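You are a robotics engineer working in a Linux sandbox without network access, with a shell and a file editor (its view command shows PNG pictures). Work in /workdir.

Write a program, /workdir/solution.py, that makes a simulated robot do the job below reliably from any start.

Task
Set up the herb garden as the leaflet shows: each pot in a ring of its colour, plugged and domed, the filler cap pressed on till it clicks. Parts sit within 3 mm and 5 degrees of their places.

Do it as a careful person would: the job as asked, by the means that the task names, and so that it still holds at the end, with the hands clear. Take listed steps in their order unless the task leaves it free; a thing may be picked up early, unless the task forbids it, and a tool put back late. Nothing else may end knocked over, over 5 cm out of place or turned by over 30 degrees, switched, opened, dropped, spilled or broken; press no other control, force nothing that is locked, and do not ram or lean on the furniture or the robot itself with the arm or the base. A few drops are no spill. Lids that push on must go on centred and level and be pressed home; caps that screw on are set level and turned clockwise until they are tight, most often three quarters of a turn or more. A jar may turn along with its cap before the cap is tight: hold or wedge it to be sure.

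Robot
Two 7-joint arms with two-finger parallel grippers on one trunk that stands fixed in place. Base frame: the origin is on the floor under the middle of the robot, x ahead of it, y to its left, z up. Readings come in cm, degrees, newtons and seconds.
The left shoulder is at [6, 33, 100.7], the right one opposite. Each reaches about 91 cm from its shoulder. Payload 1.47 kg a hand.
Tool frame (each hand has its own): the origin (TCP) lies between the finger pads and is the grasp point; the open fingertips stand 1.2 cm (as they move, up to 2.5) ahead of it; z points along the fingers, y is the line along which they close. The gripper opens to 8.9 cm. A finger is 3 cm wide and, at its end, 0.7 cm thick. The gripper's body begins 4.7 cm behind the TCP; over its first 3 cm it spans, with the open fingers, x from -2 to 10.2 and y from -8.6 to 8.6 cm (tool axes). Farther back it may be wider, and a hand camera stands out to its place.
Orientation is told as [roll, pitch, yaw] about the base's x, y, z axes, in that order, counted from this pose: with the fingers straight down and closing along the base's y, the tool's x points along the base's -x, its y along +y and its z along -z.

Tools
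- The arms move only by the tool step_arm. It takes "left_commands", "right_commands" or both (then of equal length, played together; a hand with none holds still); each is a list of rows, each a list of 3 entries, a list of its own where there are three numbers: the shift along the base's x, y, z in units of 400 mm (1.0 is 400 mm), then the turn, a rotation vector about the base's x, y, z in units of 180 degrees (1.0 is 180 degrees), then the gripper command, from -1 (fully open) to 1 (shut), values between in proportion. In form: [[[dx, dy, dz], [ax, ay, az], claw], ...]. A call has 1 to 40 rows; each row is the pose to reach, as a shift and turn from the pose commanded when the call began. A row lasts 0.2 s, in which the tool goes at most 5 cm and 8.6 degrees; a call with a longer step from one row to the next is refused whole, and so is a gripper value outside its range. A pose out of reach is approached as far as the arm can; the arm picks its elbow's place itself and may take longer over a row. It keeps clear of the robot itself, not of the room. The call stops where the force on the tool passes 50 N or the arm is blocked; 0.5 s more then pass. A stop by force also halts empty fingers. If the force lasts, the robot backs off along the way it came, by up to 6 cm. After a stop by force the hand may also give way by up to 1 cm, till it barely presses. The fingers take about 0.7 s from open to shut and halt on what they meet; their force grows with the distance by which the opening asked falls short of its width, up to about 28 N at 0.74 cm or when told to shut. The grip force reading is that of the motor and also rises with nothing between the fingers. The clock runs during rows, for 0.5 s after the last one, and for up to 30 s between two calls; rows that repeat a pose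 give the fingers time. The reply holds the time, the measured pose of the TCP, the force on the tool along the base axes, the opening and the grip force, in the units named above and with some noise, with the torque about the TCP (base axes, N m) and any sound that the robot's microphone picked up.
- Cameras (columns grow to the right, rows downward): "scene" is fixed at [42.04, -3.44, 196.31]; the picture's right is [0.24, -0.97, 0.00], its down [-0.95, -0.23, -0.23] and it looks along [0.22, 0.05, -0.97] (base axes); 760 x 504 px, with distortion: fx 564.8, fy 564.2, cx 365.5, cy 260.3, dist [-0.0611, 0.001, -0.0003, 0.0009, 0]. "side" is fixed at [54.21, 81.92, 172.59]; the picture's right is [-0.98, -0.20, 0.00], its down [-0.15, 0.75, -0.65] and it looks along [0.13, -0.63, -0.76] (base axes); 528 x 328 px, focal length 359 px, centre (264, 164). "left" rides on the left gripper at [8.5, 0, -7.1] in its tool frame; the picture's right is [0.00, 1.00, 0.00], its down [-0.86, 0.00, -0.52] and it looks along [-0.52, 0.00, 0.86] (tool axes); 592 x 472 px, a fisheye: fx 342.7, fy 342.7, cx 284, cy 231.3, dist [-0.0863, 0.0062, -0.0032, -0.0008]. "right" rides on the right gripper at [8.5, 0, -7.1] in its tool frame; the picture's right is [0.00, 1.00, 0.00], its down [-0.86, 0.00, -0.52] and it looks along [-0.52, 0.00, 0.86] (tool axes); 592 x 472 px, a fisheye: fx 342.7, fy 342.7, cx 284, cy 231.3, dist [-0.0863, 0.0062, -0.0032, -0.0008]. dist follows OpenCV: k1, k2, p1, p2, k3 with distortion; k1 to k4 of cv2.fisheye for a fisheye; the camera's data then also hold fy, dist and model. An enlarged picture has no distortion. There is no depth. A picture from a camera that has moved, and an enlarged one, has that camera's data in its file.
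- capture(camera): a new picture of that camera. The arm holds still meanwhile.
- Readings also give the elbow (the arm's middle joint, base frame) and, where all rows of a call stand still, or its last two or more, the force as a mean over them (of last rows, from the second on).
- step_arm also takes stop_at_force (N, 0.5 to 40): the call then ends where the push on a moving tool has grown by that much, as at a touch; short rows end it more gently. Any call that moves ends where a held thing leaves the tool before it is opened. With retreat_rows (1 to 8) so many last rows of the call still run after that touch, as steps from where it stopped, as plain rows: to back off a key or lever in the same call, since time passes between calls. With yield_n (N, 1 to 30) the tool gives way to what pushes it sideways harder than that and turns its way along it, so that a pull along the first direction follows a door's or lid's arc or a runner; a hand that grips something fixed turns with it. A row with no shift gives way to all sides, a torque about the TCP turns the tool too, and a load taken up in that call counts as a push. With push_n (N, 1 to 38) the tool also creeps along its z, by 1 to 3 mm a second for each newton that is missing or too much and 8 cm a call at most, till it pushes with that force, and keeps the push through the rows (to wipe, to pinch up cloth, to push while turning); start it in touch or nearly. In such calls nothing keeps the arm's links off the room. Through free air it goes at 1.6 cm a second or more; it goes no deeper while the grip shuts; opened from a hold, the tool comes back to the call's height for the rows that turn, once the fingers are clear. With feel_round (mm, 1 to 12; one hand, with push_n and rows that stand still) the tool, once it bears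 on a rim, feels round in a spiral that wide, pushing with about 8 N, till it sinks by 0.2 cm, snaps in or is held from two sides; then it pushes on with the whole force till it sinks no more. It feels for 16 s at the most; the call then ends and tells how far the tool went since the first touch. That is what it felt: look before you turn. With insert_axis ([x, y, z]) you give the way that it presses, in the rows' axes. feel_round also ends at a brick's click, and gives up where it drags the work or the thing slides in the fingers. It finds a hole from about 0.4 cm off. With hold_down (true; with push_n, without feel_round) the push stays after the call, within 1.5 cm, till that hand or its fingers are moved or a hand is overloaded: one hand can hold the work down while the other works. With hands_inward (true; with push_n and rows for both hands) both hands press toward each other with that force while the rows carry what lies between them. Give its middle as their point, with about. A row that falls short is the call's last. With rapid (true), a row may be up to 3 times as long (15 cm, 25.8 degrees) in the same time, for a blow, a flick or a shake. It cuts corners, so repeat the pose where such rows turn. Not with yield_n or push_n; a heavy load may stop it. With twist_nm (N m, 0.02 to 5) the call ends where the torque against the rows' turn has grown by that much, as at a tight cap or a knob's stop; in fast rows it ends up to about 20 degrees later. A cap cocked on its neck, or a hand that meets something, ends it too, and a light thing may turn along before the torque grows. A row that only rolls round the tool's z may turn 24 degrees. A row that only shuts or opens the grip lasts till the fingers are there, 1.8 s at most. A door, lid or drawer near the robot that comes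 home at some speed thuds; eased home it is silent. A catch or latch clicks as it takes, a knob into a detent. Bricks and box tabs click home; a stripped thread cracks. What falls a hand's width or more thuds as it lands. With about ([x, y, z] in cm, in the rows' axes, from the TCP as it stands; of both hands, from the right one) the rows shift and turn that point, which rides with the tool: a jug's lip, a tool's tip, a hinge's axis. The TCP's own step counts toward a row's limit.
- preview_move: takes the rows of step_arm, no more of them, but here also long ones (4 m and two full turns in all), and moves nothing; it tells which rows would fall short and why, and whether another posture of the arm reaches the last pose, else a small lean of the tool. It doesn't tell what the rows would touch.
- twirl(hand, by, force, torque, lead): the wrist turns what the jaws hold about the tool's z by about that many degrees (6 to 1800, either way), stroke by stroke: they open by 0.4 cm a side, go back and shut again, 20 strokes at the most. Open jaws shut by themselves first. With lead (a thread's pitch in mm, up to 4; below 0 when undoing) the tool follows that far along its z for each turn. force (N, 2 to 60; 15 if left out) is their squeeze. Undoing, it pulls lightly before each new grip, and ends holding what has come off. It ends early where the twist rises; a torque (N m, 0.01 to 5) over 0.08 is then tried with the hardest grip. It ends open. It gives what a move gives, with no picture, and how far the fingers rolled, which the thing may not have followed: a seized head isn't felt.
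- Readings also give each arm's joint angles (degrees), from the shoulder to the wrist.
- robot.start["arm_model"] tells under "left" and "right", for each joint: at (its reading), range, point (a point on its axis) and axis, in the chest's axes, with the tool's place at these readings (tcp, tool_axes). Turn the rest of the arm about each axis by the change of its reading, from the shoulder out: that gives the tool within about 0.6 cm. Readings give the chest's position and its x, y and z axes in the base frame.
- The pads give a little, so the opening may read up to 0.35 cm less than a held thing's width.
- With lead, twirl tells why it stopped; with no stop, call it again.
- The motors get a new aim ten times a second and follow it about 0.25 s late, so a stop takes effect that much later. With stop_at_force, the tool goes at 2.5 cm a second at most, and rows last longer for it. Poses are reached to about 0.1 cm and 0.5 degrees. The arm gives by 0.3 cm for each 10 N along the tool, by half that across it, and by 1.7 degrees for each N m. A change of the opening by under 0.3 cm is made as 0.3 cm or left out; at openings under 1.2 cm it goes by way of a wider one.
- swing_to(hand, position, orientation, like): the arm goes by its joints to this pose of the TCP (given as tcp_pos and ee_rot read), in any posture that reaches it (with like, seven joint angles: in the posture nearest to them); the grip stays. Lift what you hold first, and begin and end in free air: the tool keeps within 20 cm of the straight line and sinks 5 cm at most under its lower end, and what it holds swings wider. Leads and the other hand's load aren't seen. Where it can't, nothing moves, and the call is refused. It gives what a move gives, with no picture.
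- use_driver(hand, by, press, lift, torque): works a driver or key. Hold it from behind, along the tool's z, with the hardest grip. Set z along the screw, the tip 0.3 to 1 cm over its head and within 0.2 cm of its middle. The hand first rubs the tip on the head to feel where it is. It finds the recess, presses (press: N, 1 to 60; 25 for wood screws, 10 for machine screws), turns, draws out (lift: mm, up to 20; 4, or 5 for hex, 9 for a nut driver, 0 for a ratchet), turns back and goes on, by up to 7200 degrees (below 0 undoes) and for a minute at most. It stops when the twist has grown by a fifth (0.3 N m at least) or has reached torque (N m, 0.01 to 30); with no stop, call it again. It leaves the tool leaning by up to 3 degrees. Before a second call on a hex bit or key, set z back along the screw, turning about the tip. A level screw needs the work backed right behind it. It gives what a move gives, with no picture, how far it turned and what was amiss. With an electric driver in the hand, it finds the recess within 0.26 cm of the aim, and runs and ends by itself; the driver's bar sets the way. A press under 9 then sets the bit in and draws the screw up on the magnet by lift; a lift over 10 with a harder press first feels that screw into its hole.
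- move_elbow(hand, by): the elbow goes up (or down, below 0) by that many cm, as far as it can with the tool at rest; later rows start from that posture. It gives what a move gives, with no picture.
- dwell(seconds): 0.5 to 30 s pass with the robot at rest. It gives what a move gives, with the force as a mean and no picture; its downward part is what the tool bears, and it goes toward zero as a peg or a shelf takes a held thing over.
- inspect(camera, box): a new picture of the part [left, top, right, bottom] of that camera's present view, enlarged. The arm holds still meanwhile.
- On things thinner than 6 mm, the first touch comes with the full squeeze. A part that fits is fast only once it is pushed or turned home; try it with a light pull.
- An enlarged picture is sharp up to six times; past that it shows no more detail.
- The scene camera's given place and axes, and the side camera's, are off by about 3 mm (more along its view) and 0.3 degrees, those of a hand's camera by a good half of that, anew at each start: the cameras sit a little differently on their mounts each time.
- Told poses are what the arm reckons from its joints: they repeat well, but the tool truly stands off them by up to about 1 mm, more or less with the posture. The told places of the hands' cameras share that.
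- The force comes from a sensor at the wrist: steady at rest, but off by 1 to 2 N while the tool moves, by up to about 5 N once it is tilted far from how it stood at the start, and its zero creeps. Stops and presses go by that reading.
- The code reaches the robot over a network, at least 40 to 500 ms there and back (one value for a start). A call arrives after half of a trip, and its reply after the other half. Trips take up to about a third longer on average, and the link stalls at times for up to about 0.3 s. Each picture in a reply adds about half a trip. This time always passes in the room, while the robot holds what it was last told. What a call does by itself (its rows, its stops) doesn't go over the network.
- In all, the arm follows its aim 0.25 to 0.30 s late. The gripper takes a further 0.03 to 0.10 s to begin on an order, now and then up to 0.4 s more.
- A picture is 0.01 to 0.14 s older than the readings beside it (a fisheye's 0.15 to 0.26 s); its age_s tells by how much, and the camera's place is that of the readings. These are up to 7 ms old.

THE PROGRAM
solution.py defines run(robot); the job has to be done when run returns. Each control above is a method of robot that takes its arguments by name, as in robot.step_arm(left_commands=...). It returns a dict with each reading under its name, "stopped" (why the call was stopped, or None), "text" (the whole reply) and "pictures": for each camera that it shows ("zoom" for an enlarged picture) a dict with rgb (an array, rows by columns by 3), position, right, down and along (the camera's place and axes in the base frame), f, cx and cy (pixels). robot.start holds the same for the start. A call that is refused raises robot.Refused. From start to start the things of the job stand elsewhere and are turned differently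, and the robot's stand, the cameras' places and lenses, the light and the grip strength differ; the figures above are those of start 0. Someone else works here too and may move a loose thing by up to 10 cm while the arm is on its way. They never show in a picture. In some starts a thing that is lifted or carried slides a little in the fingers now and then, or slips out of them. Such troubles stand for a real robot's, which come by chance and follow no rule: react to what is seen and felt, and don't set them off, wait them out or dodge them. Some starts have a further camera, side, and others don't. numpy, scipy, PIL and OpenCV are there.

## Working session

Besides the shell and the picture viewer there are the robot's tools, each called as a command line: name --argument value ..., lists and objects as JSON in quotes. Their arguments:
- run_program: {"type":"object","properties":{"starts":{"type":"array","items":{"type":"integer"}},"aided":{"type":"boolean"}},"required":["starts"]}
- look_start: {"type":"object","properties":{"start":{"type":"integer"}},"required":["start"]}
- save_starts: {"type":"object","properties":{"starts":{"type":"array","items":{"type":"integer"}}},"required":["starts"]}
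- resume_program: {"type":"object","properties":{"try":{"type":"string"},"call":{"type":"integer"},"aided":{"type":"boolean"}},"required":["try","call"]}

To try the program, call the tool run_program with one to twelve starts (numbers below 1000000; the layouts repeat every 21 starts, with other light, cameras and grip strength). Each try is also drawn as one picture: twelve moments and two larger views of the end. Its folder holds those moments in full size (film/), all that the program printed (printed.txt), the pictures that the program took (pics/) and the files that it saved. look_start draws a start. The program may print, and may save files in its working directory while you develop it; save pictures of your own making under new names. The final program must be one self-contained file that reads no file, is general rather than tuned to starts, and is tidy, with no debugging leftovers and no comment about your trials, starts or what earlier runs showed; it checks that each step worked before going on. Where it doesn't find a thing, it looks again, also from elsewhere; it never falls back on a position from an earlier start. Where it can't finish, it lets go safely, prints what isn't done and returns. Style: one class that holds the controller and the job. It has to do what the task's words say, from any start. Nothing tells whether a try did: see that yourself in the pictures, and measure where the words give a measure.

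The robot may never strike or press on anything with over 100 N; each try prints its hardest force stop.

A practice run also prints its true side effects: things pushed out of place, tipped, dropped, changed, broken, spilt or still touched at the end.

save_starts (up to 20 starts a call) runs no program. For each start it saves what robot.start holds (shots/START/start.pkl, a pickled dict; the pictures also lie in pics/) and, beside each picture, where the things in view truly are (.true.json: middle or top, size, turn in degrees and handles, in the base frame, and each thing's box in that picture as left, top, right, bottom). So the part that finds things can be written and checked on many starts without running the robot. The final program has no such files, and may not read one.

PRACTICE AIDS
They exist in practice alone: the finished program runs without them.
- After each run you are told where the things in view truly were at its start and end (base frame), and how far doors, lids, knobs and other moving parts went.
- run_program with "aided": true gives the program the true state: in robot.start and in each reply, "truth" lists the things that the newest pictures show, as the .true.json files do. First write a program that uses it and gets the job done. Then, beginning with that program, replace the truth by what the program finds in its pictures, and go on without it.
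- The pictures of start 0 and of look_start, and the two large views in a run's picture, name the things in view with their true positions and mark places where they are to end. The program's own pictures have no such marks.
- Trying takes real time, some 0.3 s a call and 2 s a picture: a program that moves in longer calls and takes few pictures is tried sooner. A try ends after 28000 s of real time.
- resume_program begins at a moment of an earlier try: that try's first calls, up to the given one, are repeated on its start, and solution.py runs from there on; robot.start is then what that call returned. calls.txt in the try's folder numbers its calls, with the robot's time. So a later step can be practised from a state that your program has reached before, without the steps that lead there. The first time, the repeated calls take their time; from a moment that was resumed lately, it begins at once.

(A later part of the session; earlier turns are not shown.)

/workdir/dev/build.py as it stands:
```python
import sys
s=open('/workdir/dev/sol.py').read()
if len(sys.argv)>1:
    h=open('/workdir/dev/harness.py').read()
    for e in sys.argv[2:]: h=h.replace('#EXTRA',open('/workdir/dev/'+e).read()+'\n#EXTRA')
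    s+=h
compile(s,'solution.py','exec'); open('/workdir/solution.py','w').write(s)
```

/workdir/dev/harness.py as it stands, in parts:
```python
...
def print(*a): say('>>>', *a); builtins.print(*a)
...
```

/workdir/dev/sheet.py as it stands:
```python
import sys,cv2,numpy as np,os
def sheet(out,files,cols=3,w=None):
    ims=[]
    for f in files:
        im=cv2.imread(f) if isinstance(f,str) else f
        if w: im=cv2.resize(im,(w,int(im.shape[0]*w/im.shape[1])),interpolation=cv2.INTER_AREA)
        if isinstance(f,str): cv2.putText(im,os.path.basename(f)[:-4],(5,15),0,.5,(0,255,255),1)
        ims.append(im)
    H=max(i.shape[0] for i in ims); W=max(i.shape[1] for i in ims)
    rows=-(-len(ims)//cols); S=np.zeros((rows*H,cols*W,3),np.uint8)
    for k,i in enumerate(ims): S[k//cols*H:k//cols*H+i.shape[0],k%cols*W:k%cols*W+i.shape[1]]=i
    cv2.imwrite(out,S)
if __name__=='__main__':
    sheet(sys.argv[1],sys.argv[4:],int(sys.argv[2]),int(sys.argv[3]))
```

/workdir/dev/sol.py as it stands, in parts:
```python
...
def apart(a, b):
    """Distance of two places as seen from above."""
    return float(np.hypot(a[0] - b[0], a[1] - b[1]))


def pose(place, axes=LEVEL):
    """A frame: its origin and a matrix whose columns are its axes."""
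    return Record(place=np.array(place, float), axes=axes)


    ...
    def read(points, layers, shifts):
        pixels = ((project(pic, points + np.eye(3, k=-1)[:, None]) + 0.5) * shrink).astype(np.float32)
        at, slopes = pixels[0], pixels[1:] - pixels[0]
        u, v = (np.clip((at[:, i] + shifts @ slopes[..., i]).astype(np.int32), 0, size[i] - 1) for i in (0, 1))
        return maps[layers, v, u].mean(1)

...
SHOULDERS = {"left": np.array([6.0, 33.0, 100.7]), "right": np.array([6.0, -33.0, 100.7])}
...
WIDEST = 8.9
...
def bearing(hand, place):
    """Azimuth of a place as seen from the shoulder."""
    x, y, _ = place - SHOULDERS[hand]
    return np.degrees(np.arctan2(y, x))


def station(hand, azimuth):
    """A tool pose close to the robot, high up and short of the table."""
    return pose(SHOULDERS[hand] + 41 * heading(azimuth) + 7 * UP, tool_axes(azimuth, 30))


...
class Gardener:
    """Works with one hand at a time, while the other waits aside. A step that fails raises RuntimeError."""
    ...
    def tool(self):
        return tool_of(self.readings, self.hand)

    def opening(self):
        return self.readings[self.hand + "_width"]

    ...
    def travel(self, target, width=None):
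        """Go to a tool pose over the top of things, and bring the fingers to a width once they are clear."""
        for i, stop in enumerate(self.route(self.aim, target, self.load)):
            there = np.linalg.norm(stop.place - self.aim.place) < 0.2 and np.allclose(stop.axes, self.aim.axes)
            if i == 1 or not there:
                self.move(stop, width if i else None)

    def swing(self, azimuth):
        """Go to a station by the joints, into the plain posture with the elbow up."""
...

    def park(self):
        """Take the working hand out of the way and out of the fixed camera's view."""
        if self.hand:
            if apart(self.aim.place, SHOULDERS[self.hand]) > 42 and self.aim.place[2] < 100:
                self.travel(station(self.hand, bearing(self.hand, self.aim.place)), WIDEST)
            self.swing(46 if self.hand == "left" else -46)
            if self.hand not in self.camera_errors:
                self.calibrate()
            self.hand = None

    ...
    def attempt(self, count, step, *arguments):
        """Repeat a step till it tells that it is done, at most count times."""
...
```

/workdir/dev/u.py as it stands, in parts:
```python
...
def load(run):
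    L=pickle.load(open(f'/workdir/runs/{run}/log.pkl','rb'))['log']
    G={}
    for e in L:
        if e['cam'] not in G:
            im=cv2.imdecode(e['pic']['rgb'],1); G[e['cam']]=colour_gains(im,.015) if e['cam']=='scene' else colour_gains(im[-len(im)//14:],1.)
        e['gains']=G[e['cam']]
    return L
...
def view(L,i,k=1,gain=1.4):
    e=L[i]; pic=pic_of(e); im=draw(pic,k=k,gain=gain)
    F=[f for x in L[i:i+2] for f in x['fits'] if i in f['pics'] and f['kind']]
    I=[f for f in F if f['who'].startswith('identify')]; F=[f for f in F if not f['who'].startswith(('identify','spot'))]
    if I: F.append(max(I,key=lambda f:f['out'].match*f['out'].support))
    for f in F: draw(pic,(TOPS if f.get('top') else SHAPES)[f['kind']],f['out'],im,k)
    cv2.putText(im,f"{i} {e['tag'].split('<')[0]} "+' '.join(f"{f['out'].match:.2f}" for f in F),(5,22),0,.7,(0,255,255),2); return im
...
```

```bash
cd /workdir && for r in 021_start218 021_start214; do echo "== $r"; grep -n -B3 "didn't get where" runs/$r/log.txt | grep -v held | cut -c1-230; done; python3 - <<'EOF'
import pickle,glob
s=pickle.load(open(sorted(glob.glob('/workdir/shots/*/start.pkl'))[0],'rb'))
for h in ('left','right'):
    m=s['arm_model'][h]
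    print(h,[ (j['range']) for j in m['joints']] if 'joints' in m else m)
EOF
```

```text
== 021_start218
1209-== lower [0.0s] dz 0.84
1210-  release<set_down<fill r [66.05, -40.53, 80.13] w 4.0 0.1 F [-0.5, -0.4, 0.7] q [8, 81, -73, 34, -112, -80, 120] t 1334.2   
1211-  release<set_down<fill r [65.9, -40.44, 83.84] w 4.0 0.0 F [-0.1, 0.1, -0.2] q [8, 83, -94, 32, -93, -89, 120] t 1335.8   
1212:>>> Looking again: the right hand didn't get where it was sent.
1213-  travel<park<use r [65.75, -40.43, 85.56] w 4.0 0.1 F [-0.5, -0.2, 0.5] q [6, 81, -94, 27, -94, -90, 122] t 1336.9   
1214:>>> Looking again: the right hand didn't get where it was sent.
1215-  travel<park<use r [65.59, -40.38, 86.38] w 4.0 0.1 F [-0.6, -0.5, 0.4] q [2, 80, -94, 20, -93, -91, 126] t 1338.0   
1216:>>> Looking again: the right hand didn't get where it was sent.
1217-  travel<park<use r [65.47, -40.44, 87.43] w 4.0 0.0 F [-0.3, -0.5, 0.7] q [3, 80, -94, 21, -93, -92, 125] t 1339.1   
1218:>>> Looking again: the right hand didn't get where it was sent.
1219-  travel<park<use r [65.31, -40.41, 88.49] w 4.0 0.0 F [-0.1, -0.4, 0.4] q [5, 79, -95, 27, -93, -93, 122] t 1340.2   
1220:>>> Looking again: the right hand didn't get where it was sent.
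== 021_start214
676-== lower [0.0s] dz 3.51
677-  insert<fill<attempt l [85.08, 7.41, 89.18] w 3.17 7.0 F [0.2, 0.3, -0.4] q [18, 73, 1, 24, 1, 54, -3] t 556.4   
679:>>> Looking again: the left hand didn't get where it was sent.
left {'at': [-26.51, 8.28, -14.82, 86.09, 2.11, 85.91, 138.63], 'range': [[-175.0, 175.0], [-116.0, 118.0], [-175.0, 175.0], [-3.0, 181.0], [-175.0, 175.0], [-95.0, 178.0], [-175.0, 175.0]], 'point': [[6.0, 33.0, 0.0], [6.0, 33.0, 0.0], [9.78, 34.88, 28.99], [13.67, 38.33, 28.26], [39.93, 61.04, 33.54], [39.93, 61.04, 33.54], [45.63, 66.06, 23.84]], 'axis': [[0.0, 0.0, -1.0], [-0.4464, 0.8948, 0.0], [-0.1289, -0.0643, -0.9896], [-0.6581, 0.7521, 0.0368], [-0.7489, -0.6588, 0.0714], [-0.6605, 0.7508, 0.0001], [0.0002, 0.0, 1.0]], 'slides': [False, False, False, False, False, False, False], 'tcp': [45.63, 66.06, 8.86], 'tool_axes': [[-1.0, 0.0006, 0.0002], [0.0006, 1.0, 0.0], [-0.0002, 0.0, -1.0]]}
right {'at': [59.46, -25.45, -21.52, 120.03, -9.21, 83.87, -139.13], 'range': [[-175.0, 175.0], [-116.0, 118.0], [-175.0, 175.0], [-3.0, 181.0], [-175.0, 175.0], [-95.0, 178.0], [-175.0, 175.0]], 'point': [[6.0, -33.0, 0.0], [6.0, -33.0, 0.0], [-0.4, -43.84, 26.46], [3.5, -41.03, 28.56], [30.68, -19.16, 32.54], [30.68, -19.16, 32.54], [36.45, -14.19, 22.85]], 'axis': [[0.0, 0.0, 1.0], [-0.8612, 0.5082, 0.0], [-0.2184, -0.3701, 0.9029], [-0.6329, 0.758, 0.1576], [0.7524, 0.6502, -0.1057], [-0.654, 0.7565, -0.0016], [0.0018, -0.0006, -1.0]], 'slides': [False, False, False, False, False, False, False], 'tcp': [36.48, -14.2, 7.87], 'tool_axes': [[-1.0, 0.0005, -0.0018], [0.0005, 1.0, -0.0006], [0.0018, -0.0006, -1.0]]}
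```

```bash
cd /workdir && sed -n 662,684p runs/021_start214/log.txt | cut -c1-220; echo; grep -n -B8 -A3 "met something" runs/021_start221/log.txt | grep -v -E 'held|PIC' | cut -c1-200; grep -c . runs/021_start215/calls.txt; grep -n -E ' 90[5-9]\.| 91[0-2]\.' runs/021_start215/calls.txt | cut -c1-120
```

```text
  insert<fill<attempt l [85.15, 7.43, 89.97] w 3.17 7.0 F [-0.5, 0.4, -0.7] q [18, 68, 0, 35, 1, 48, -3] t 548.0   
        held err [3.71, -1.02] dz 2.64 truetilt 66
  lower<insert<fill l [85.16, 7.42, 88.98] w 3.17 7.2 F [0.2, 0.4, 0.3] q [18, 67, 0, 36, 1, 46, -3] t 549.7 STOP stopped in row 5 (left hand): the force on the tool changed by as much as w  
        held true: none near
== lower [0.0s] dz 3.56
  insert<fill<attempt l [85.16, 7.45, 90.66] w 3.17 7.1 F [-0.4, 0.5, -0.5] q [17, 69, 1, 31, 1, 50, -3] t 551.0   
        held true: none near
  PIC 152 insert<fill<attempt left
    fit refit_garden<insert<fill garden m 0.84 n 99 moved [-0.14, 0.01, 0.0] [0.0, 0.0, -0.1] err [0.17, 0.01] dz -0.06 truetilt 0 dyaw -0.2
    fit refit_hold<insert<fill plug m 0.65 n 48 moved [0.57, -0.21, -0.01] [-2.7, -7.2, -0.0] true: none near
  insert<fill<attempt l [85.15, 7.46, 90.62] w 3.17 6.9 F [-0.2, 0.4, -0.7] q [18, 71, 1, 27, 1, 53, -3] t 553.4   
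        held true: none near
  lower<insert<fill l [85.2, 7.44, 88.97] w 3.17 6.6 F [-0.2, 0.1, 0.0] q [18, 71, 1, 30, 1, 50, -3] t 555.5 STOP stopped in row 7 (left hand): the force on the tool changed by as much as w  
        held true: none near
== lower [0.0s] dz 3.51
  insert<fill<attempt l [85.08, 7.41, 89.18] w 3.17 7.0 F [0.2, 0.3, -0.4] q [18, 73, 1, 24, 1, 54, -3] t 556.4   
        held true: none near
>>> Looking again: the left hand didn't get where it was sent.
  travel<set_down<let_go l [84.77, 7.55, 91.3] w 3.17 6.6 F [0.3, 0.5, -0.5] q [17, 72, 1, 24, 1, 56, -3] t 557.5   
        held err [3.65, -1.07] dz 4.04 truetilt 65
  travel<set_down<let_go l [62.23, 3.58, 91.35] w 3.17 6.8 F [-0.3, 0.2, -0.6] q [23, 21, 5, 107, -2, 30, -2] t 559.8   
        held true: none near
  travel<set_down<let_go l [62.23, 3.62, 84.13] w 3.17 7.0 F [0.3, 0.3, -1.1] q [23, 28, 5, 110, -2, 20, -1] t 561.2   

471-  travel<look_from<look_twice l [59.97, 25.9, 91.44] w 8.88 0.0 F [0.6, 0.0, 1.1] q [8, 4, 0, 135, 1, 12, -1] t 467.8   
473-== identify [0.1s] plug m 0.94 n 181 [62.28, 21.91, 76.32] lean 0.2 err [0.09, 0.01] dz -0.08 truetilt 0
474-    fit measure<fill<attempt plug m 0.94 n 181 moved [0.0, -0.01, -0.0] [0.0, 0.0, 0.0] err [0.09, 0.0] dz -0.08 truetilt 0
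475-== choose [0.4s] plug left cost 0.06 az/tilt [(-10, 30), (0, 30)] to [72.5, 27.2, 78.6] lean 0
476-  travel<take<fill l [62.12, 21.99, 90.42] w 4.72 0.1 F [0.9, 0.4, 1.3] q [11, 9, 0, 130, -2, 11, 3] t 472.2   
477-  travel<take<fill l [62.06, 21.99, 86.09] w 4.72 0.1 F [1.1, 0.2, 1.6] q [11, 15, 0, 131, -3, 4, 4] t 473.5   
478-  take<fill<attempt l [62.19, 22.02, 84.25] w 4.72 0.1 F [0.9, 0.3, 1.8] q [12, 18, -1, 131, -3, 2, 4] t 475.8 STOP stopped in row 7 (left hand): the force on the tool changed by as much as w  
479:>>> Looking again: the fingers met something on their way to the plug.
480-  travel<look_from<look_twice l [62.09, 21.91, 90.44] w 4.72 0.1 F [0.9, 0.2, 1.1] q [11, 9, 0, 130, -3, 11, 4] t 478.1   
481-  travel<look_from<look_twice l [65.69, 19.99, 106.69] w 8.88 0.1 F [0.9, -0.1, 1.1] q [10, 4, 2, 107, 0, 38, 0] t 480.0   
--
748-  travel<look_from<look_twice l [58.4, -6.7, 92.0] w 8.88 0.1 F [0.7, 0.7, 1.8] q [35, 22, 2, 109, -2, 19, 2] t 745.8   
750-== identify [0.1s] dome m 0.71 n 160 [60.95, -8.71, 76.45] lean 0.4 true: none near
751-    fit measure<fill<attempt dome m 0.73 n 163 moved [-0.01, -0.0, -0.01] [0.0, 0.0, 0.0] true: none near
752-== choose [1.0s] dome left cost 0.14 az/tilt [(-40, 30), (0, 30)] to [72.5, 27.3, 81.3] lean 0
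753-  travel<take<fill l [60.75, -8.43, 90.35] w 6.6 0.1 F [1.0, 1.0, 1.6] q [33, 28, 4, 102, -1, 20, -3] t 750.7   
754-  travel<take<fill l [60.73, -8.48, 83.38] w 6.6 0.2 F [0.7, 1.1, 1.8] q [34, 36, 4, 103, -2, 11, -2] t 752.2   
755-  take<fill<attempt l [60.77, -8.49, 83.05] w 6.6 0.1 F [0.7, 0.8, 1.9] q [34, 36, 3, 103, -2, 11, -2] t 753.8 STOP stopped in row 3 (left hand): the force on the tool changed by as much as w  
756:>>> Looking again: the fingers met something on their way to the dome.
757-  travel<look_from<look_twice l [60.67, -8.47, 90.51] w 6.6 0.1 F [1.1, 0.6, 1.6] q [33, 28, 4, 102, -1, 20, -2] t 755.3   
758-  travel<look_from<look_twice l [65.67, 20.17, 106.66] w 8.88 0.1 F [0.6, 0.8, 1.0] q [18, 4, -6, 107, 1, 39, -1] t 758.0   
687
664:664 905.9 s step_arm
665:665 907.6 s step_arm
666:666 910.2 s step_arm
667:667 911.4 s step_arm
668:668 912.3 s step_arm
```

```bash
cd /workdir && python3 - <<'EOF'
s=open('dev/sol.py').read()
def rep(a,b,n=1):
    global s
    assert s.count(a)==n,(a,s.count(a))
    s=s.replace(a,b)
rep('''    def park(self):
        """Take the working hand out of the way and out of the fixed camera's view."""
        if self.hand:
            if apart(self.aim.place, SHOULDERS[self.hand]) > 42 and self.aim.place[2] < 100:
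                self.travel(station(self.hand, bearing(self.hand, self.aim.place)), WIDEST)
''','''    def retreat(self):
        """Draw the hand back to a station; without turning it, if the wrist is at the end of its range."""
        target = station(self.hand, bearing(self.hand, self.aim.place))
        try:
            self.travel(target, WIDEST)
        except RuntimeError:
            self.travel(pose([*target.place[:2], max(self.aim.place[2], self.table + 16)], self.aim.axes), WIDEST)

    def park(self):
        """Take the working hand out of the way and out of the fixed camera's view."""
        if self.hand:
            if apart(self.aim.place, SHOULDERS[self.hand]) > 42 and self.aim.place[2] < 100:
                self.retreat()
''')
open('dev/sol.py','w').write(s)
open('dev/x_park.py','w').write('''
def only_park(self):
    self.camera_errors = {'left': np.zeros(3), 'right': np.zeros(3)}
    self.hand = 'right'; self.aim = self.tool(); self.width = self.opening()
    print(self.attempt(6, self.withdraw), self.readings['right_tcp_pos'], self.readings['right_joint angles'])
Gardener.run = only_park
''')
EOF
awk 'length>120' dev/sol.py; python3 dev/build.py dev x_park.py; grep -n -E ' 133[4-6]\.' runs/021_start218/calls.txt
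```

```text
846:846 1334.2 s step_arm
847:847 1335.8 s step_arm
848:848 1336.9 s step_arm
```

resume_program --try "021_start215" --call 665 --aided true

```text
start 215: the program ran to its end; ended at 917 s after 3 calls; force stops 0; side effects: none; picture: runs/022_start215/film.png
truly, at the start (base frame, cm): herb garden tank middle [76.2, 13.0, 78.7], turned -90.0 degrees; pot deck middle [78.2, 43.0, 79.3], turned -90.0 degrees; green net pot middle [58.0, 52.0, 78.5], turned -90.0 degrees; peat plug middle [62.1, 23.5, 78.9], turned -90.0 degrees; grow dome middle [59.0, -6.7, 78.7], turned -86.0 degrees; yellow net pot middle [56.6, 35.2, 78.5], turned 93.0 degrees; peat plug middle [56.4, 17.6, 78.9], turned 74.0 degrees; grow dome middle [66.8, -11.5, 78.7], turned -86.0 degrees; purple net pot middle [65.2, 43.0, 78.5], turned -90.0 degrees; peat plug middle [62.1, 15.5, 78.9], turned -90.0 degrees; grow dome middle [60.3, -20.7, 78.7], turned 94.0 degrees; purple net pot middle [65.2, 52.0, 78.5], turned -90.0 degrees; peat plug middle [57.3, 11.5, 78.9], turned -90.0 degrees; grow dome middle [67.5, -22.3, 78.7], turned -86.0 degrees; green net pot middle [65.2, 34.0, 78.5], turned -90.0 degrees; peat plug middle [62.1, 7.5, 78.9], turned -90.0 degrees
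truly, at the end (base frame, cm): herb garden tank middle [76.2, 13.0, 78.7], turned -90.0 degrees; pot deck middle [76.3, 12.9, 82.1], turned -90.0 degrees; green net pot middle [80.3, 22.5, 80.3], turned -119.0 degrees; peat plug middle [80.3, 22.4, 81.1], turned -89.0 degrees; grow dome middle [80.2, 22.4, 83.6], turned -55.0 degrees; yellow net pot middle [72.4, 7.4, 80.3], turned 94.0 degrees; peat plug middle [72.4, 22.6, 81.1], turned 85.0 degrees; grow dome middle [72.5, 22.5, 83.6], turned -46.0 degrees; purple net pot middle [80.2, 7.5, 80.3], turned -120.0 degrees; peat plug middle [80.2, 15.1, 81.1], turned -82.0 degrees; grow dome middle [80.2, 15.0, 83.6], turned 124.0 degrees; purple net pot middle [72.5, 22.5, 80.3], turned -118.0 degrees; peat plug middle [72.5, 15.0, 81.1], turned -92.0 degrees; grow dome middle [60.8, -6.0, 78.7], turned -60.0 degrees; green net pot middle [72.5, 15.0, 80.3], turned -134.0 degrees; peat plug middle [72.5, 7.5, 81.1], turned -95.0 degrees
True [34.49, -62.5, 107.69] [-45.3, -35.9, -0.6, 142.2, -0.5, 43.8, 0.3]
```

```bash
cd /workdir; cut -c1-200 runs/022_start215/log.txt; python3 dev/build.py dev
```

```text
  travel<retreat<park r [59.4, -6.7, 90.11] w 5.74 0.2 F [-0.4, 0.4, 0.6] q [18, 71, 60, 25, 123, -87, -169] t 910.0   
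  travel<retreat<park r [42.53, -15.01, 107.55] w 8.89 0.1 F [-0.5, 0.1, 0.6] q [-75, 26, 127, 113, 141, -58, -143] t 912.6   
  swing<park<withdraw r [34.49, -62.5, 107.69] w 8.89 0.1 F [-0.2, 0.3, 0.6] q [-45, -36, -1, 142, 0, 44, 0] t 916.9   
>>> True [34.49, -62.5, 107.69] [-45.3, -35.9, -0.6, 142.2, -0.5, 43.8, 0.3]
MAXRSS 80 cpu 1.060160661
```

```bash
cd /workdir && python3 dev/build.py dev x_park.py
```

```text
(no output)
```

resume_program --try "021_start215" --call 667 --aided true

```text
start 215: the program ran to its end; ended at 922 s after 12 calls; force stops 0; side effects: none; picture: runs/023_start215/film.png
truly, at the start (base frame, cm): herb garden tank middle [76.2, 13.0, 78.7], turned -90.0 degrees; pot deck middle [78.2, 43.0, 79.3], turned -90.0 degrees; green net pot middle [58.0, 52.0, 78.5], turned -90.0 degrees; peat plug middle [62.1, 23.5, 78.9], turned -90.0 degrees; grow dome middle [59.0, -6.7, 78.7], turned -86.0 degrees; yellow net pot middle [56.6, 35.2, 78.5], turned 93.0 degrees; peat plug middle [56.4, 17.6, 78.9], turned 74.0 degrees; grow dome middle [66.8, -11.5, 78.7], turned -86.0 degrees; purple net pot middle [65.2, 43.0, 78.5], turned -90.0 degrees; peat plug middle [62.1, 15.5, 78.9], turned -90.0 degrees; grow dome middle [60.3, -20.7, 78.7], turned 94.0 degrees; purple net pot middle [65.2, 52.0, 78.5], turned -90.0 degrees; peat plug middle [57.3, 11.5, 78.9], turned -90.0 degrees; grow dome middle [67.5, -22.3, 78.7], turned -86.0 degrees; green net pot middle [65.2, 34.0, 78.5], turned -90.0 degrees; peat plug middle [62.1, 7.5, 78.9], turned -90.0 degrees
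truly, at the end (base frame, cm): herb garden tank middle [76.2, 13.0, 78.7], turned -90.0 degrees; pot deck middle [76.3, 12.9, 82.1], turned -90.0 degrees; green net pot middle [80.3, 22.5, 80.3], turned -119.0 degrees; peat plug middle [80.3, 22.4, 81.1], turned -89.0 degrees; grow dome middle [80.2, 22.4, 83.6], turned -55.0 degrees; yellow net pot middle [72.4, 7.4, 80.3], turned 94.0 degrees; peat plug middle [72.4, 22.6, 81.1], turned 85.0 degrees; grow dome middle [72.5, 22.5, 83.6], turned -46.0 degrees; purple net pot middle [80.2, 7.5, 80.3], turned -120.0 degrees; peat plug middle [80.2, 15.1, 81.1], turned -82.0 degrees; grow dome middle [80.2, 15.0, 83.6], turned 124.0 degrees; purple net pot middle [72.5, 22.5, 80.3], turned -118.0 degrees; peat plug middle [72.5, 15.0, 81.1], turned -92.0 degrees; grow dome middle [60.8, -6.0, 78.7], turned -60.0 degrees; green net pot middle [72.5, 15.0, 80.3], turned -134.0 degrees; peat plug middle [72.5, 7.5, 81.1], turned -95.0 degrees
Looking again: the right hand didn't get where it was sent.
Looking again: the right hand didn't get where it was sent.
Looking again: the right hand didn't get where it was sent.
Looking again: the right hand didn't get where it was sent.
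Looking again: the right hand didn't get where it was sent.
Looking again: the right hand didn't get where it was sent.
False [58.1, -7.13, 92.69] [26.9, 74.0, 64.9, 4.6, 115.2, -94.7, -176.0]
```

```bash
cd /workdir && cut -c1-200 runs/023_start215/log.txt; python3 dev/build.py
```

```text
  travel<retreat<park r [58.63, -7.05, 91.63] w 8.89 0.2 F [-0.7, 0.4, 0.6] q [26, 75, 84, 7, 97, -95, -175] t 912.3   
  travel<retreat<park r [58.62, -7.06, 91.74] w 8.89 0.0 F [-0.7, 0.3, 0.3] q [26, 75, 84, 7, 97, -95, -175] t 913.2   
>>> Looking again: the right hand didn't get where it was sent.
  travel<retreat<park r [58.52, -7.05, 91.84] w 8.89 0.2 F [-0.4, 0.5, 0.8] q [26, 75, 84, 6, 97, -95, -175] t 914.1   
  travel<retreat<park r [58.51, -7.14, 91.98] w 8.89 0.0 F [0.0, 0.4, 0.7] q [26, 75, 78, 6, 103, -95, -176] t 915.0   
>>> Looking again: the right hand didn't get where it was sent.
  travel<retreat<park r [58.41, -7.13, 92.05] w 8.89 0.0 F [-0.4, 0.4, 0.7] q [26, 74, 78, 6, 102, -95, -176] t 915.9   
  travel<retreat<park r [58.3, -7.1, 92.17] w 8.89 0.1 F [-0.5, 0.5, 0.3] q [26, 74, 78, 5, 102, -95, -176] t 916.9   
>>> Looking again: the right hand didn't get where it was sent.
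  travel<retreat<park r [58.29, -7.16, 92.3] w 8.89 0.1 F [-0.4, 0.5, 0.5] q [26, 74, 72, 5, 108, -95, -176] t 917.8   
  travel<retreat<park r [58.28, -7.16, 92.28] w 8.89 0.1 F [-0.5, 0.6, 0.6] q [26, 74, 72, 5, 108, -95, -176] t 918.7   
>>> Looking again: the right hand didn't get where it was sent.
  travel<retreat<park r [58.18, -7.14, 92.5] w 8.89 0.1 F [-0.5, 0.3, 0.7] q [27, 74, 72, 5, 108, -95, -176] t 919.6   
  travel<retreat<park r [58.14, -7.17, 92.6] w 8.89 0.2 F [-0.3, 0.5, 0.6] q [27, 74, 70, 4, 110, -95, -176] t 920.5   
>>> Looking again: the right hand didn't get where it was sent.
  travel<retreat<park r [58.1, -7.14, 92.67] w 8.89 0.0 F [-0.4, 0.6, 0.8] q [27, 74, 65, 5, 115, -95, -176] t 921.4   
  travel<retreat<park r [58.1, -7.13, 92.69] w 8.89 0.1 F [-0.4, 0.7, 0.7] q [27, 74, 65, 5, 115, -95, -176] t 922.3   
>>> Looking again: the right hand didn't get where it was sent.
>>> False [58.1, -7.13, 92.69] [26.9, 74.0, 64.9, 4.6, 115.2, -94.7, -176.0]
MAXRSS 81 cpu 0.415584573
```

```bash
cd /workdir && python3 - <<'EOF'
s=open('dev/sol.py').read()
def rep(a,b,n=1):
    global s
    assert s.count(a)==n,(a,s.count(a))
    s=s.replace(a,b)
rep('''        """Draw the hand back to a station; without turning it, if the wrist is at the end of its range."""
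        target = station(self.hand, bearing(self.hand, self.aim.place))
        try:
            self.travel(target, WIDEST)
        except RuntimeError:
            self.travel(pose([*target.place[:2], max(self.aim.place[2], self.table + 16)], self.aim.axes), WIDEST)
''','''        """Draw the hand back to a station. If the wrist runs out of range high over the table, swing there."""
        azimuth = bearing(self.hand, self.aim.place)
        try:
            self.travel(station(self.hand, azimuth), WIDEST)
        except RuntimeError:
            if self.aim.place[2] < self.table + 14:
                raise
            self.swing(azimuth)
''')
open('dev/sol.py','w').write(s)
EOF
awk 'length>120' dev/sol.py; python3 dev/build.py dev x_park.py
```

```text
(no output)
```

resume_program --try "021_start215" --call 667 --aided true

```text
start 215: the program ran to its end; ended at 920 s after 3 calls; force stops 0; side effects: none; picture: runs/024_start215/film.png
truly, at the start (base frame, cm): herb garden tank middle [76.2, 13.0, 78.7], turned -90.0 degrees; pot deck middle [78.2, 43.0, 79.3], turned -90.0 degrees; green net pot middle [58.0, 52.0, 78.5], turned -90.0 degrees; peat plug middle [62.1, 23.5, 78.9], turned -90.0 degrees; grow dome middle [59.0, -6.7, 78.7], turned -86.0 degrees; yellow net pot middle [56.6, 35.2, 78.5], turned 93.0 degrees; peat plug middle [56.4, 17.6, 78.9], turned 74.0 degrees; grow dome middle [66.8, -11.5, 78.7], turned -86.0 degrees; purple net pot middle [65.2, 43.0, 78.5], turned -90.0 degrees; peat plug middle [62.1, 15.5, 78.9], turned -90.0 degrees; grow dome middle [60.3, -20.7, 78.7], turned 94.0 degrees; purple net pot middle [65.2, 52.0, 78.5], turned -90.0 degrees; peat plug middle [57.3, 11.5, 78.9],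 turned -90.0 degrees; grow dome middle [67.5, -22.3, 78.7], turned -86.0 degrees; green net pot middle [65.2, 34.0, 78.5], turned -90.0 degrees; peat plug middle [62.1, 7.5, 78.9], turned -90.0 degrees
truly, at the end (base frame, cm): herb garden tank middle [76.2, 13.0, 78.7], turned -90.0 degrees; pot deck middle [76.3, 12.9, 82.1], turned -90.0 degrees; green net pot middle [80.3, 22.5, 80.3], turned -119.0 degrees; peat plug middle [80.3, 22.4, 81.1], turned -89.0 degrees; grow dome middle [80.2, 22.4, 83.6], turned -55.0 degrees; yellow net pot middle [72.4, 7.4, 80.3], turned 94.0 degrees; peat plug middle [72.4, 22.6, 81.1], turned 85.0 degrees; grow dome middle [72.5, 22.5, 83.6], turned -46.0 degrees; purple net pot middle [80.2, 7.5, 80.3], turned -120.0 degrees; peat plug middle [80.2, 15.1, 81.1], turned -82.0 degrees; grow dome middle [80.2, 15.0, 83.6], turned 124.0 degrees; purple net pot middle [72.5, 22.5, 80.3], turned -118.0 degrees; peat plug middle [72.5, 15.0, 81.1], turned -92.0 degrees; grow dome middle [60.8, -6.0, 78.7], turned -60.0 degrees; green net pot middle [72.5, 15.0, 80.3], turned -134.0 degrees; peat plug middle [72.5, 7.5, 81.1], turned -95.0 degrees
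True [34.47, -62.51, 107.7] [-44.9, -36.0, -1.1, 142.4, -0.6, 43.5, 0.4]
```

```bash
cd /workdir && cut -c1-200 runs/024_start215/log.txt; python3 dev/build.py
```

```text
  travel<retreat<park r [58.63, -7.05, 91.63] w 8.89 0.2 F [-0.7, 0.4, 0.6] q [26, 75, 84, 7, 97, -95, -175] t 912.3   
  swing<retreat<park r [42.78, -14.88, 107.69] w 8.89 0.1 F [-0.2, 0.0, 0.3] q [26, -36, 0, 142, 1, 44, 0] t 917.0   
  swing<park<withdraw r [34.47, -62.51, 107.7] w 8.89 0.1 F [-0.6, 0.7, 0.4] q [-45, -36, -1, 142, -1, 44, 0] t 919.4   
>>> True [34.47, -62.51, 107.7] [-44.9, -36.0, -1.1, 142.4, -0.6, 43.5, 0.4]
MAXRSS 81 cpu 0.357248948
```

```bash
cd /workdir && cmp dev/sol.py solution.py && wc -l solution.py && grep -n -i -E 'truth|harness|open\(|pickle|debug|trial|sleep|^class ' solution.py; grep -n 'print(' solution.py; md5sum solution.py
```

```text
1287 solution.py
617:class Gardener:
934:                self.reopen(seat)
936:    def reopen(self, seat):
1237:            self.reopen(seat)
1115:                print(f"Looking again: {trouble}.")
1283:        print("Not done: " + "; ".join(undone) + "." if undone else "The herb garden is set up.")
de2e9ea55beee08cf6eebab6787f6691  solution.py
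```

run_program --starts '[20,297,298,299,300,301]'

```text
start 20: the program ran to its end; ended at 762 s after 564 calls; force stops 0; side effects: none; picture: runs/025_start20/film.png
truly, at the start (base frame, cm): herb garden tank middle [76.2, 3.0, 78.7], turned -90.0 degrees; pot deck middle [78.2, 33.0, 79.3], turned -90.0 degrees; green net pot middle [58.0, 42.0, 78.5], turned -90.0 degrees; peat plug middle [62.1, 13.5, 78.9], turned -90.0 degrees; grow dome middle [75.9, -15.2, 78.3], turned -78.0 degrees; yellow net pot middle [56.4, 22.9, 78.5], turned -42.0 degrees; peat plug middle [57.3, 9.5, 78.9], turned -90.0 degrees; grow dome middle [63.5, -21.2, 78.7], turned -90.0 degrees; purple net pot middle [65.2, 33.0, 78.5], turned -90.0 degrees; peat plug middle [62.5, 7.3, 78.9], turned -152.0 degrees; grow dome middle [56.1, -26.5, 78.7], turned -90.0 degrees; purple net pot middle [65.2, 42.0, 78.5], turned -90.0 degrees; peat plug middle [57.3, 1.5, 78.9], turned -90.0 degrees; grow dome middle [63.4, -32.0, 78.7], turned -90.0 degrees; green net pot middle [65.2, 24.0, 78.5], turned -90.0 degrees; peat plug middle [62.1, -2.5, 78.9], turned -90.0 degrees
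truly, at the end (base frame, cm): herb garden tank middle [76.2, 3.0, 78.7], turned -90.0 degrees; pot deck middle [76.2, 3.0, 82.1], turned -90.0 degrees; green net pot middle [80.2, 12.4, 80.3], turned -121.0 degrees; peat plug middle [80.4, 12.5, 81.1], turned -92.0 degrees; grow dome middle [80.2, 12.5, 83.6], turned -107.0 degrees; yellow net pot middle [72.4, -2.6, 80.3], turned -33.0 degrees; peat plug middle [72.5, 12.5, 81.1], turned -92.0 degrees; grow dome middle [72.3, 12.5, 83.6], turned -50.0 degrees; purple net pot middle [80.2, -2.6, 80.3], turned -115.0 degrees; peat plug middle [80.2, 5.0, 81.1], turned -155.0 degrees; grow dome middle [80.2, 4.9, 83.6], turned -71.0 degrees; purple net pot middle [72.4, 12.5, 80.3], turned -121.0 degrees; peat plug middle [72.3, 4.9, 81.1], turned -86.0 degrees; grow dome middle [72.4, 5.0, 83.6], turned -61.0 degrees; green net pot middle [72.4, 5.0, 80.3], turned -99.0 degrees; peat plug middle [80.1, -2.6, 81.1], turned -90.0 degrees
The herb garden is set up.

start 297: the program ran to its end; ended at 713 s after 600 calls; force stops 0; side effects: none; picture: runs/025_start297/film.png
truly, at the start (base frame, cm): herb garden tank middle [76.2, 13.0, 78.7], turned -90.0 degrees; pot deck middle [78.2, 43.0, 79.3], turned -90.0 degrees; green net pot middle [58.0, 52.0, 78.5], turned -90.0 degrees; peat plug middle [62.1, 23.5, 78.9], turned -90.0 degrees; grow dome middle [59.0, -9.5, 78.7], turned 72.0 degrees; yellow net pot middle [57.7, 35.8, 78.5], turned 169.0 degrees; peat plug middle [57.3, 19.5, 78.9], turned -90.0 degrees; grow dome middle [66.3, -11.1, 78.7], turned -87.0 degrees; purple net pot middle [65.2, 43.0, 78.5], turned -90.0 degrees; peat plug middle [62.1, 15.5, 78.9],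 turned -90.0 degrees; grow dome middle [59.2, -16.8, 78.7], turned -87.0 degrees; purple net pot middle [65.2, 52.0, 78.5], turned -90.0 degrees; peat plug middle [57.3, 11.5, 78.9], turned -90.0 degrees; grow dome middle [66.8, -21.9, 78.7], turned -87.0 degrees; green net pot middle [65.2, 34.0, 78.5], turned -90.0 degrees; peat plug middle [62.1, 7.5, 78.9], turned -90.0 degrees
truly, at the end (base frame, cm): herb garden tank middle [76.1, 12.9, 78.7], turned -90.0 degrees; pot deck middle [76.1, 12.8, 82.1], turned -90.0 degrees; green net pot middle [80.1, 22.3, 80.3], turned -119.0 degrees; peat plug middle [80.1, 22.1, 81.1], turned -88.0 degrees; grow dome middle [80.2, 22.3, 83.6], turned 111.0 degrees; yellow net pot middle [72.2, 7.3, 80.3], turned 167.0 degrees; peat plug middle [72.3, 22.2, 81.1], turned -87.0 degrees; grow dome middle [72.3, 22.3, 83.6], turned -48.0 degrees; purple net pot middle [80.0, 7.2, 80.3], turned -121.0 degrees; peat plug middle [80.0, 14.7, 81.1], turned -86.0 degrees; grow dome middle [80.1, 14.7, 83.6], turned -57.0 degrees; purple net pot middle [72.3, 22.3, 80.3], turned -118.0 degrees; peat plug middle [72.2, 14.7, 81.1], turned -92.0 degrees; grow dome middle [72.1, 14.8, 83.6], turned -48.0 degrees; green net pot middle [72.3, 14.8, 80.3], turned -110.0 degrees; peat plug middle [80.0, 7.2, 81.1], turned -92.0 degrees
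Looking again: the fingers missed the plug.
The herb garden is set up.

start 298: the program ran to its end; ended at 837 s after 569 calls; force stops 0; side effects: none; picture: runs/025_start298/film.png
truly, at the start (base frame, cm): herb garden tank middle [81.2, 13.0, 78.7], turned -90.0 degrees; pot deck middle [83.2, 43.0, 79.3], turned -90.0 degrees; green net pot middle [63.0, 52.0, 78.5], turned -90.0 degrees; peat plug middle [67.1, 23.5, 78.9], turned -90.0 degrees; grow dome middle [63.8, -8.4, 78.7], turned -85.0 degrees; yellow net pot middle [63.0, 34.0, 78.5], turned -90.0 degrees; peat plug middle [62.3, 19.5, 78.9], turned -90.0 degrees; grow dome middle [71.6, -13.1, 78.7], turned -85.0 degrees; purple net pot middle [70.2, 43.0, 78.5], turned -90.0 degrees; peat plug middle [67.1, 15.5, 78.9], turned -90.0 degrees; grow dome middle [63.8, -17.3, 78.7], turned 40.0 degrees; purple net pot middle [70.2, 52.0, 78.5], turned -90.0 degrees; peat plug middle [62.3, 11.5, 78.9], turned -90.0 degrees; grow dome middle [72.9, -21.3, 78.7], turned -22.0 degrees; green net pot middle [70.2, 34.0, 78.5], turned -90.0 degrees; peat plug middle [67.1, 7.5, 78.9], turned -90.0 degrees
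truly, at the end (base frame, cm): herb garden tank middle [81.1, 12.9, 78.7], turned -90.0 degrees; pot deck middle [81.2, 12.8, 82.1], turned -90.0 degrees; green net pot middle [85.2, 22.4, 80.3], turned -120.0 degrees; peat plug middle [85.2, 22.3, 81.1], turned -87.0 degrees; grow dome middle [85.3, 22.4, 83.6], turned -45.0 degrees; yellow net pot middle [77.4, 7.4, 80.3], turned -90.0 degrees; peat plug middle [77.5, 22.3, 81.1], turned -89.0 degrees; grow dome middle [77.5, 22.3, 83.6], turned -45.0 degrees; purple net pot middle [85.2, 7.3, 80.3], turned -120.0 degrees; peat plug middle [85.1, 14.8, 81.1], turned -81.0 degrees; grow dome middle [85.2, 14.9, 83.6], turned 69.0 degrees; purple net pot middle [77.4, 22.3, 80.3], turned -119.0 degrees; peat plug middle [77.4, 14.7, 81.1], turned -85.0 degrees; grow dome middle [77.4, 14.8, 83.6], turned 17.0 degrees; green net pot middle [77.4, 14.8, 80.3], turned -102.0 degrees; peat plug middle [85.1, 7.2, 81.1], turned -92.0 degrees
The herb garden is set up.

start 299: the program ran to its end; ended at 895 s after 566 calls; force stops 0; side effects: none; picture: runs/025_start299/film.png
truly, at the start (base frame, cm): herb garden tank middle [76.2, 13.0, 78.7], turned -90.0 degrees; pot deck middle [78.2, 43.0, 79.3], turned -90.0 degrees; green net pot middle [58.0, 52.0, 78.5], turned -90.0 degrees; peat plug middle [62.1, 23.5, 78.9], turned -90.0 degrees; grow dome middle [59.0, -6.7, 78.7], turned -86.0 degrees; yellow net pot middle [56.6, 35.2, 78.5], turned 93.0 degrees; peat plug middle [56.4, 17.6, 78.9], turned 74.0 degrees; grow dome middle [66.8, -11.5, 78.7], turned -86.0 degrees; purple net pot middle [65.2, 43.0, 78.5], turned -90.0 degrees; peat plug middle [62.1, 15.5, 78.9],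 turned -90.0 degrees; grow dome middle [60.3, -20.7, 78.7], turned 94.0 degrees; purple net pot middle [65.2, 52.0, 78.5], turned -90.0 degrees; peat plug middle [57.3, 11.5, 78.9], turned -90.0 degrees; grow dome middle [67.5, -22.3, 78.7], turned -86.0 degrees; green net pot middle [65.2, 34.0, 78.5], turned -90.0 degrees; peat plug middle [62.1, 7.5, 78.9], turned -90.0 degrees
truly, at the end (base frame, cm): herb garden tank middle [76.1, 12.8, 78.7], turned -90.0 degrees; pot deck middle [76.2, 12.8, 82.1], turned -90.0 degrees; green net pot middle [80.2, 22.3, 80.3], turned -119.0 degrees; peat plug middle [80.3, 22.3, 81.1], turned -89.0 degrees; grow dome middle [80.2, 22.3, 83.6], turned -56.0 degrees; yellow net pot middle [72.3, 7.3, 80.3], turned 93.0 degrees; peat plug middle [72.4, 22.4, 81.1], turned 85.0 degrees; grow dome middle [72.5, 22.3, 83.6], turned -46.0 degrees; purple net pot middle [80.1, 7.3, 80.3], turned -121.0 degrees; peat plug middle [80.2, 14.8, 81.1], turned -82.0 degrees; grow dome middle [80.2, 14.8, 83.6], turned 124.0 degrees; purple net pot middle [72.4, 22.3, 80.3], turned -119.0 degrees; peat plug middle [72.3, 14.8, 81.1], turned -91.0 degrees; grow dome middle [72.4, 14.8, 83.6], turned -46.0 degrees; green net pot middle [72.4, 14.8, 80.3], turned -110.0 degrees; peat plug middle [80.1, 7.3, 81.1], turned -92.0 degrees
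The herb garden is set up.

start 300: the program ran to its end; ended at 760 s after 568 calls; force stops 0; side effects: none; picture: runs/025_start300/film.png
truly, at the start (base frame, cm): herb garden tank middle [81.2, 8.0, 78.7], turned -90.0 degrees; pot deck middle [83.2, 38.0, 79.3], turned -90.0 degrees; green net pot middle [63.0, 47.0, 78.5], turned -90.0 degrees; peat plug middle [65.1, 18.2, 78.9], turned -84.0 degrees; grow dome middle [62.0, -12.3, 78.7], turned -85.0 degrees; yellow net pot middle [61.8, 30.8, 78.5], turned 169.0 degrees; peat plug middle [60.8, 13.7, 78.9], turned -84.0 degrees; grow dome middle [69.9, -17.1, 78.7], turned -85.0 degrees; purple net pot middle [70.2, 38.0, 78.5], turned -90.0 degrees; peat plug middle [66.0, 10.2, 78.9], turned -84.0 degrees; grow dome middle [63.0, -23.1, 78.7], turned -85.0 degrees; purple net pot middle [70.2, 47.0, 78.5], turned -90.0 degrees; peat plug middle [61.6, 5.8, 78.9], turned -84.0 degrees; grow dome middle [70.9, -27.8, 78.7], turned -85.0 degrees; green net pot middle [70.2, 29.0, 78.5], turned -90.0 degrees; peat plug middle [66.8, 2.3, 78.9], turned -84.0 degrees
truly, at the end (base frame, cm): herb garden tank middle [81.2, 8.0, 78.7], turned -90.0 degrees; pot deck middle [81.3, 7.9, 82.1], turned -90.0 degrees; green net pot middle [85.3, 17.4, 80.3], turned -110.0 degrees; peat plug middle [85.3, 17.5, 81.1], turned -85.0 degrees; grow dome middle [85.3, 17.5, 83.6], turned -55.0 degrees; yellow net pot middle [77.5, 2.4, 80.3], turned 169.0 degrees; peat plug middle [77.5, 17.5, 81.1], turned -74.0 degrees; grow dome middle [77.3, 17.4, 83.6], turned -35.0 degrees; purple net pot middle [85.2, 2.3, 80.3], turned -105.0 degrees; peat plug middle [85.3, 10.0, 81.1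], turned -84.0 degrees; grow dome middle [85.3, 10.0, 83.6], turned -45.0 degrees; purple net pot middle [77.4, 17.4, 80.3], turned -110.0 degrees; peat plug middle [77.4, 9.9, 81.1], turned -73.0 degrees; grow dome middle [77.4, 9.9, 83.6], turned -55.0 degrees; green net pot middle [77.5, 9.9, 80.3], turned -109.0 degrees; peat plug middle [85.3, 2.3, 81.1], turned -71.0 degrees
The herb garden is set up.

start 301: the program ran to its end; ended at 785 s after 561 calls; force stops 0; side effects: none; picture: runs/025_start301/film.png
truly, at the start (base frame, cm): herb garden tank middle [76.2, 8.0, 78.7], turned -90.0 degrees; pot deck middle [76.8, 39.1, 79.3], turned -86.0 degrees; green net pot middle [56.0, 46.8, 78.5], turned -86.0 degrees; peat plug middle [62.1, 18.5, 78.9], turned -90.0 degrees; grow dome middle [75.6, -10.6, 78.3], turned -62.0 degrees; yellow net pot middle [57.2, 28.9, 78.5], turned -86.0 degrees; peat plug middle [57.3, 14.5, 78.9], turned -90.0 degrees; grow dome middle [63.9, -16.8, 78.7], turned -91.0 degrees; purple net pot middle [63.8, 38.3, 78.5], turned -86.0 degrees; peat plug middle [62.1, 10.5, 78.9], turned -90.0 degrees; grow dome middle [56.3, -22.1, 78.7], turned -91.0 degrees; purple net pot middle [63.2, 47.3, 78.5], turned -86.0 degrees; peat plug middle [56.2, 9.2, 78.9], turned 29.0 degrees; grow dome middle [63.4, -30.6, 78.7], turned -26.0 degrees; green net pot middle [64.0, 31.3, 78.5], turned 6.0 degrees; peat plug middle [62.1, 2.5, 78.9], turned -90.0 degrees
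truly, at the end (base frame, cm): herb garden tank middle [76.2, 8.0, 78.7], turned -90.0 degrees; pot deck middle [76.2, 8.0, 82.1], turned -90.0 degrees; green net pot middle [80.2, 17.5, 80.3], turned -116.0 degrees; peat plug middle [80.3, 17.5, 81.1], turned -88.0 degrees; grow dome middle [80.2, 17.4, 83.6], turned -12.0 degrees; yellow net pot middle [72.4, 2.5, 80.3], turned -86.0 degrees; peat plug middle [72.4, 17.4, 81.1], turned -130.0 degrees; grow dome middle [72.5, 17.5, 83.6], turned -61.0 degrees; purple net pot middle [80.2, 2.5, 80.3], turned -121.0 degrees; peat plug middle [80.2, 9.9, 81.1], turned -91.0 degrees; grow dome middle [80.2, 10.0, 83.6], turned -62.0 degrees; purple net pot middle [72.4, 17.5, 80.3], turned -107.0 degrees; peat plug middle [72.4, 10.1, 81.1], turned 40.0 degrees; grow dome middle [72.4, 10.1, 83.6], turned 4.0 degrees; green net pot middle [72.4, 10.0, 80.3], turned 4.0 degrees; peat plug middle [80.3, 2.4, 81.1], turned -80.0 degrees
The herb garden is set up.
```

```bash
cd /workdir && cat dev/a11.py; ls runs/025_start20 runs/025_start20/film; python3 dev/a11.py 025 20 297 298 299 300 301; tail -4 runs/025_start20/calls.txt; cat runs/025_start20/printed.txt
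```

```text
import glob,cv2,sys
from sheet import sheet
ims=[]
for s in sys.argv[2:]:
    f=sorted(glob.glob(f'/workdir/runs/{sys.argv[1]}_start{s}/film/*'))[-1]; print(f)
    im=cv2.imread(f); cv2.putText(im,s,(5,30),0,1,(0,255,255),2); ims.append(im)
sheet('/workdir/v/a.png',ims,2,900)
runs/025_start20:
calls.txt
film
film.png
pics
printed.txt
solution.py

runs/025_start20/film:
00_0s.png
01_26s.png
02_62s.png
03_99s.png
04_140s.png
05_198s.png
06_245s.png
07_336s.png
08_463s.png
09_574s.png
10_672s.png
11_762s.png
/workdir/runs/025_start20/film/11_762s.png
/workdir/runs/025_start297/film/11_713s.png
/workdir/runs/025_start298/film/11_837s.png
/workdir/runs/025_start299/film/11_895s.png
/workdir/runs/025_start300/film/11_760s.png
/workdir/runs/025_start301/film/11_785s.png
561 756.8 s step_arm
562 758.1 s dwell
563 758.2 s inspect
564 761.9 s swing_to
The herb garden is set up.
```

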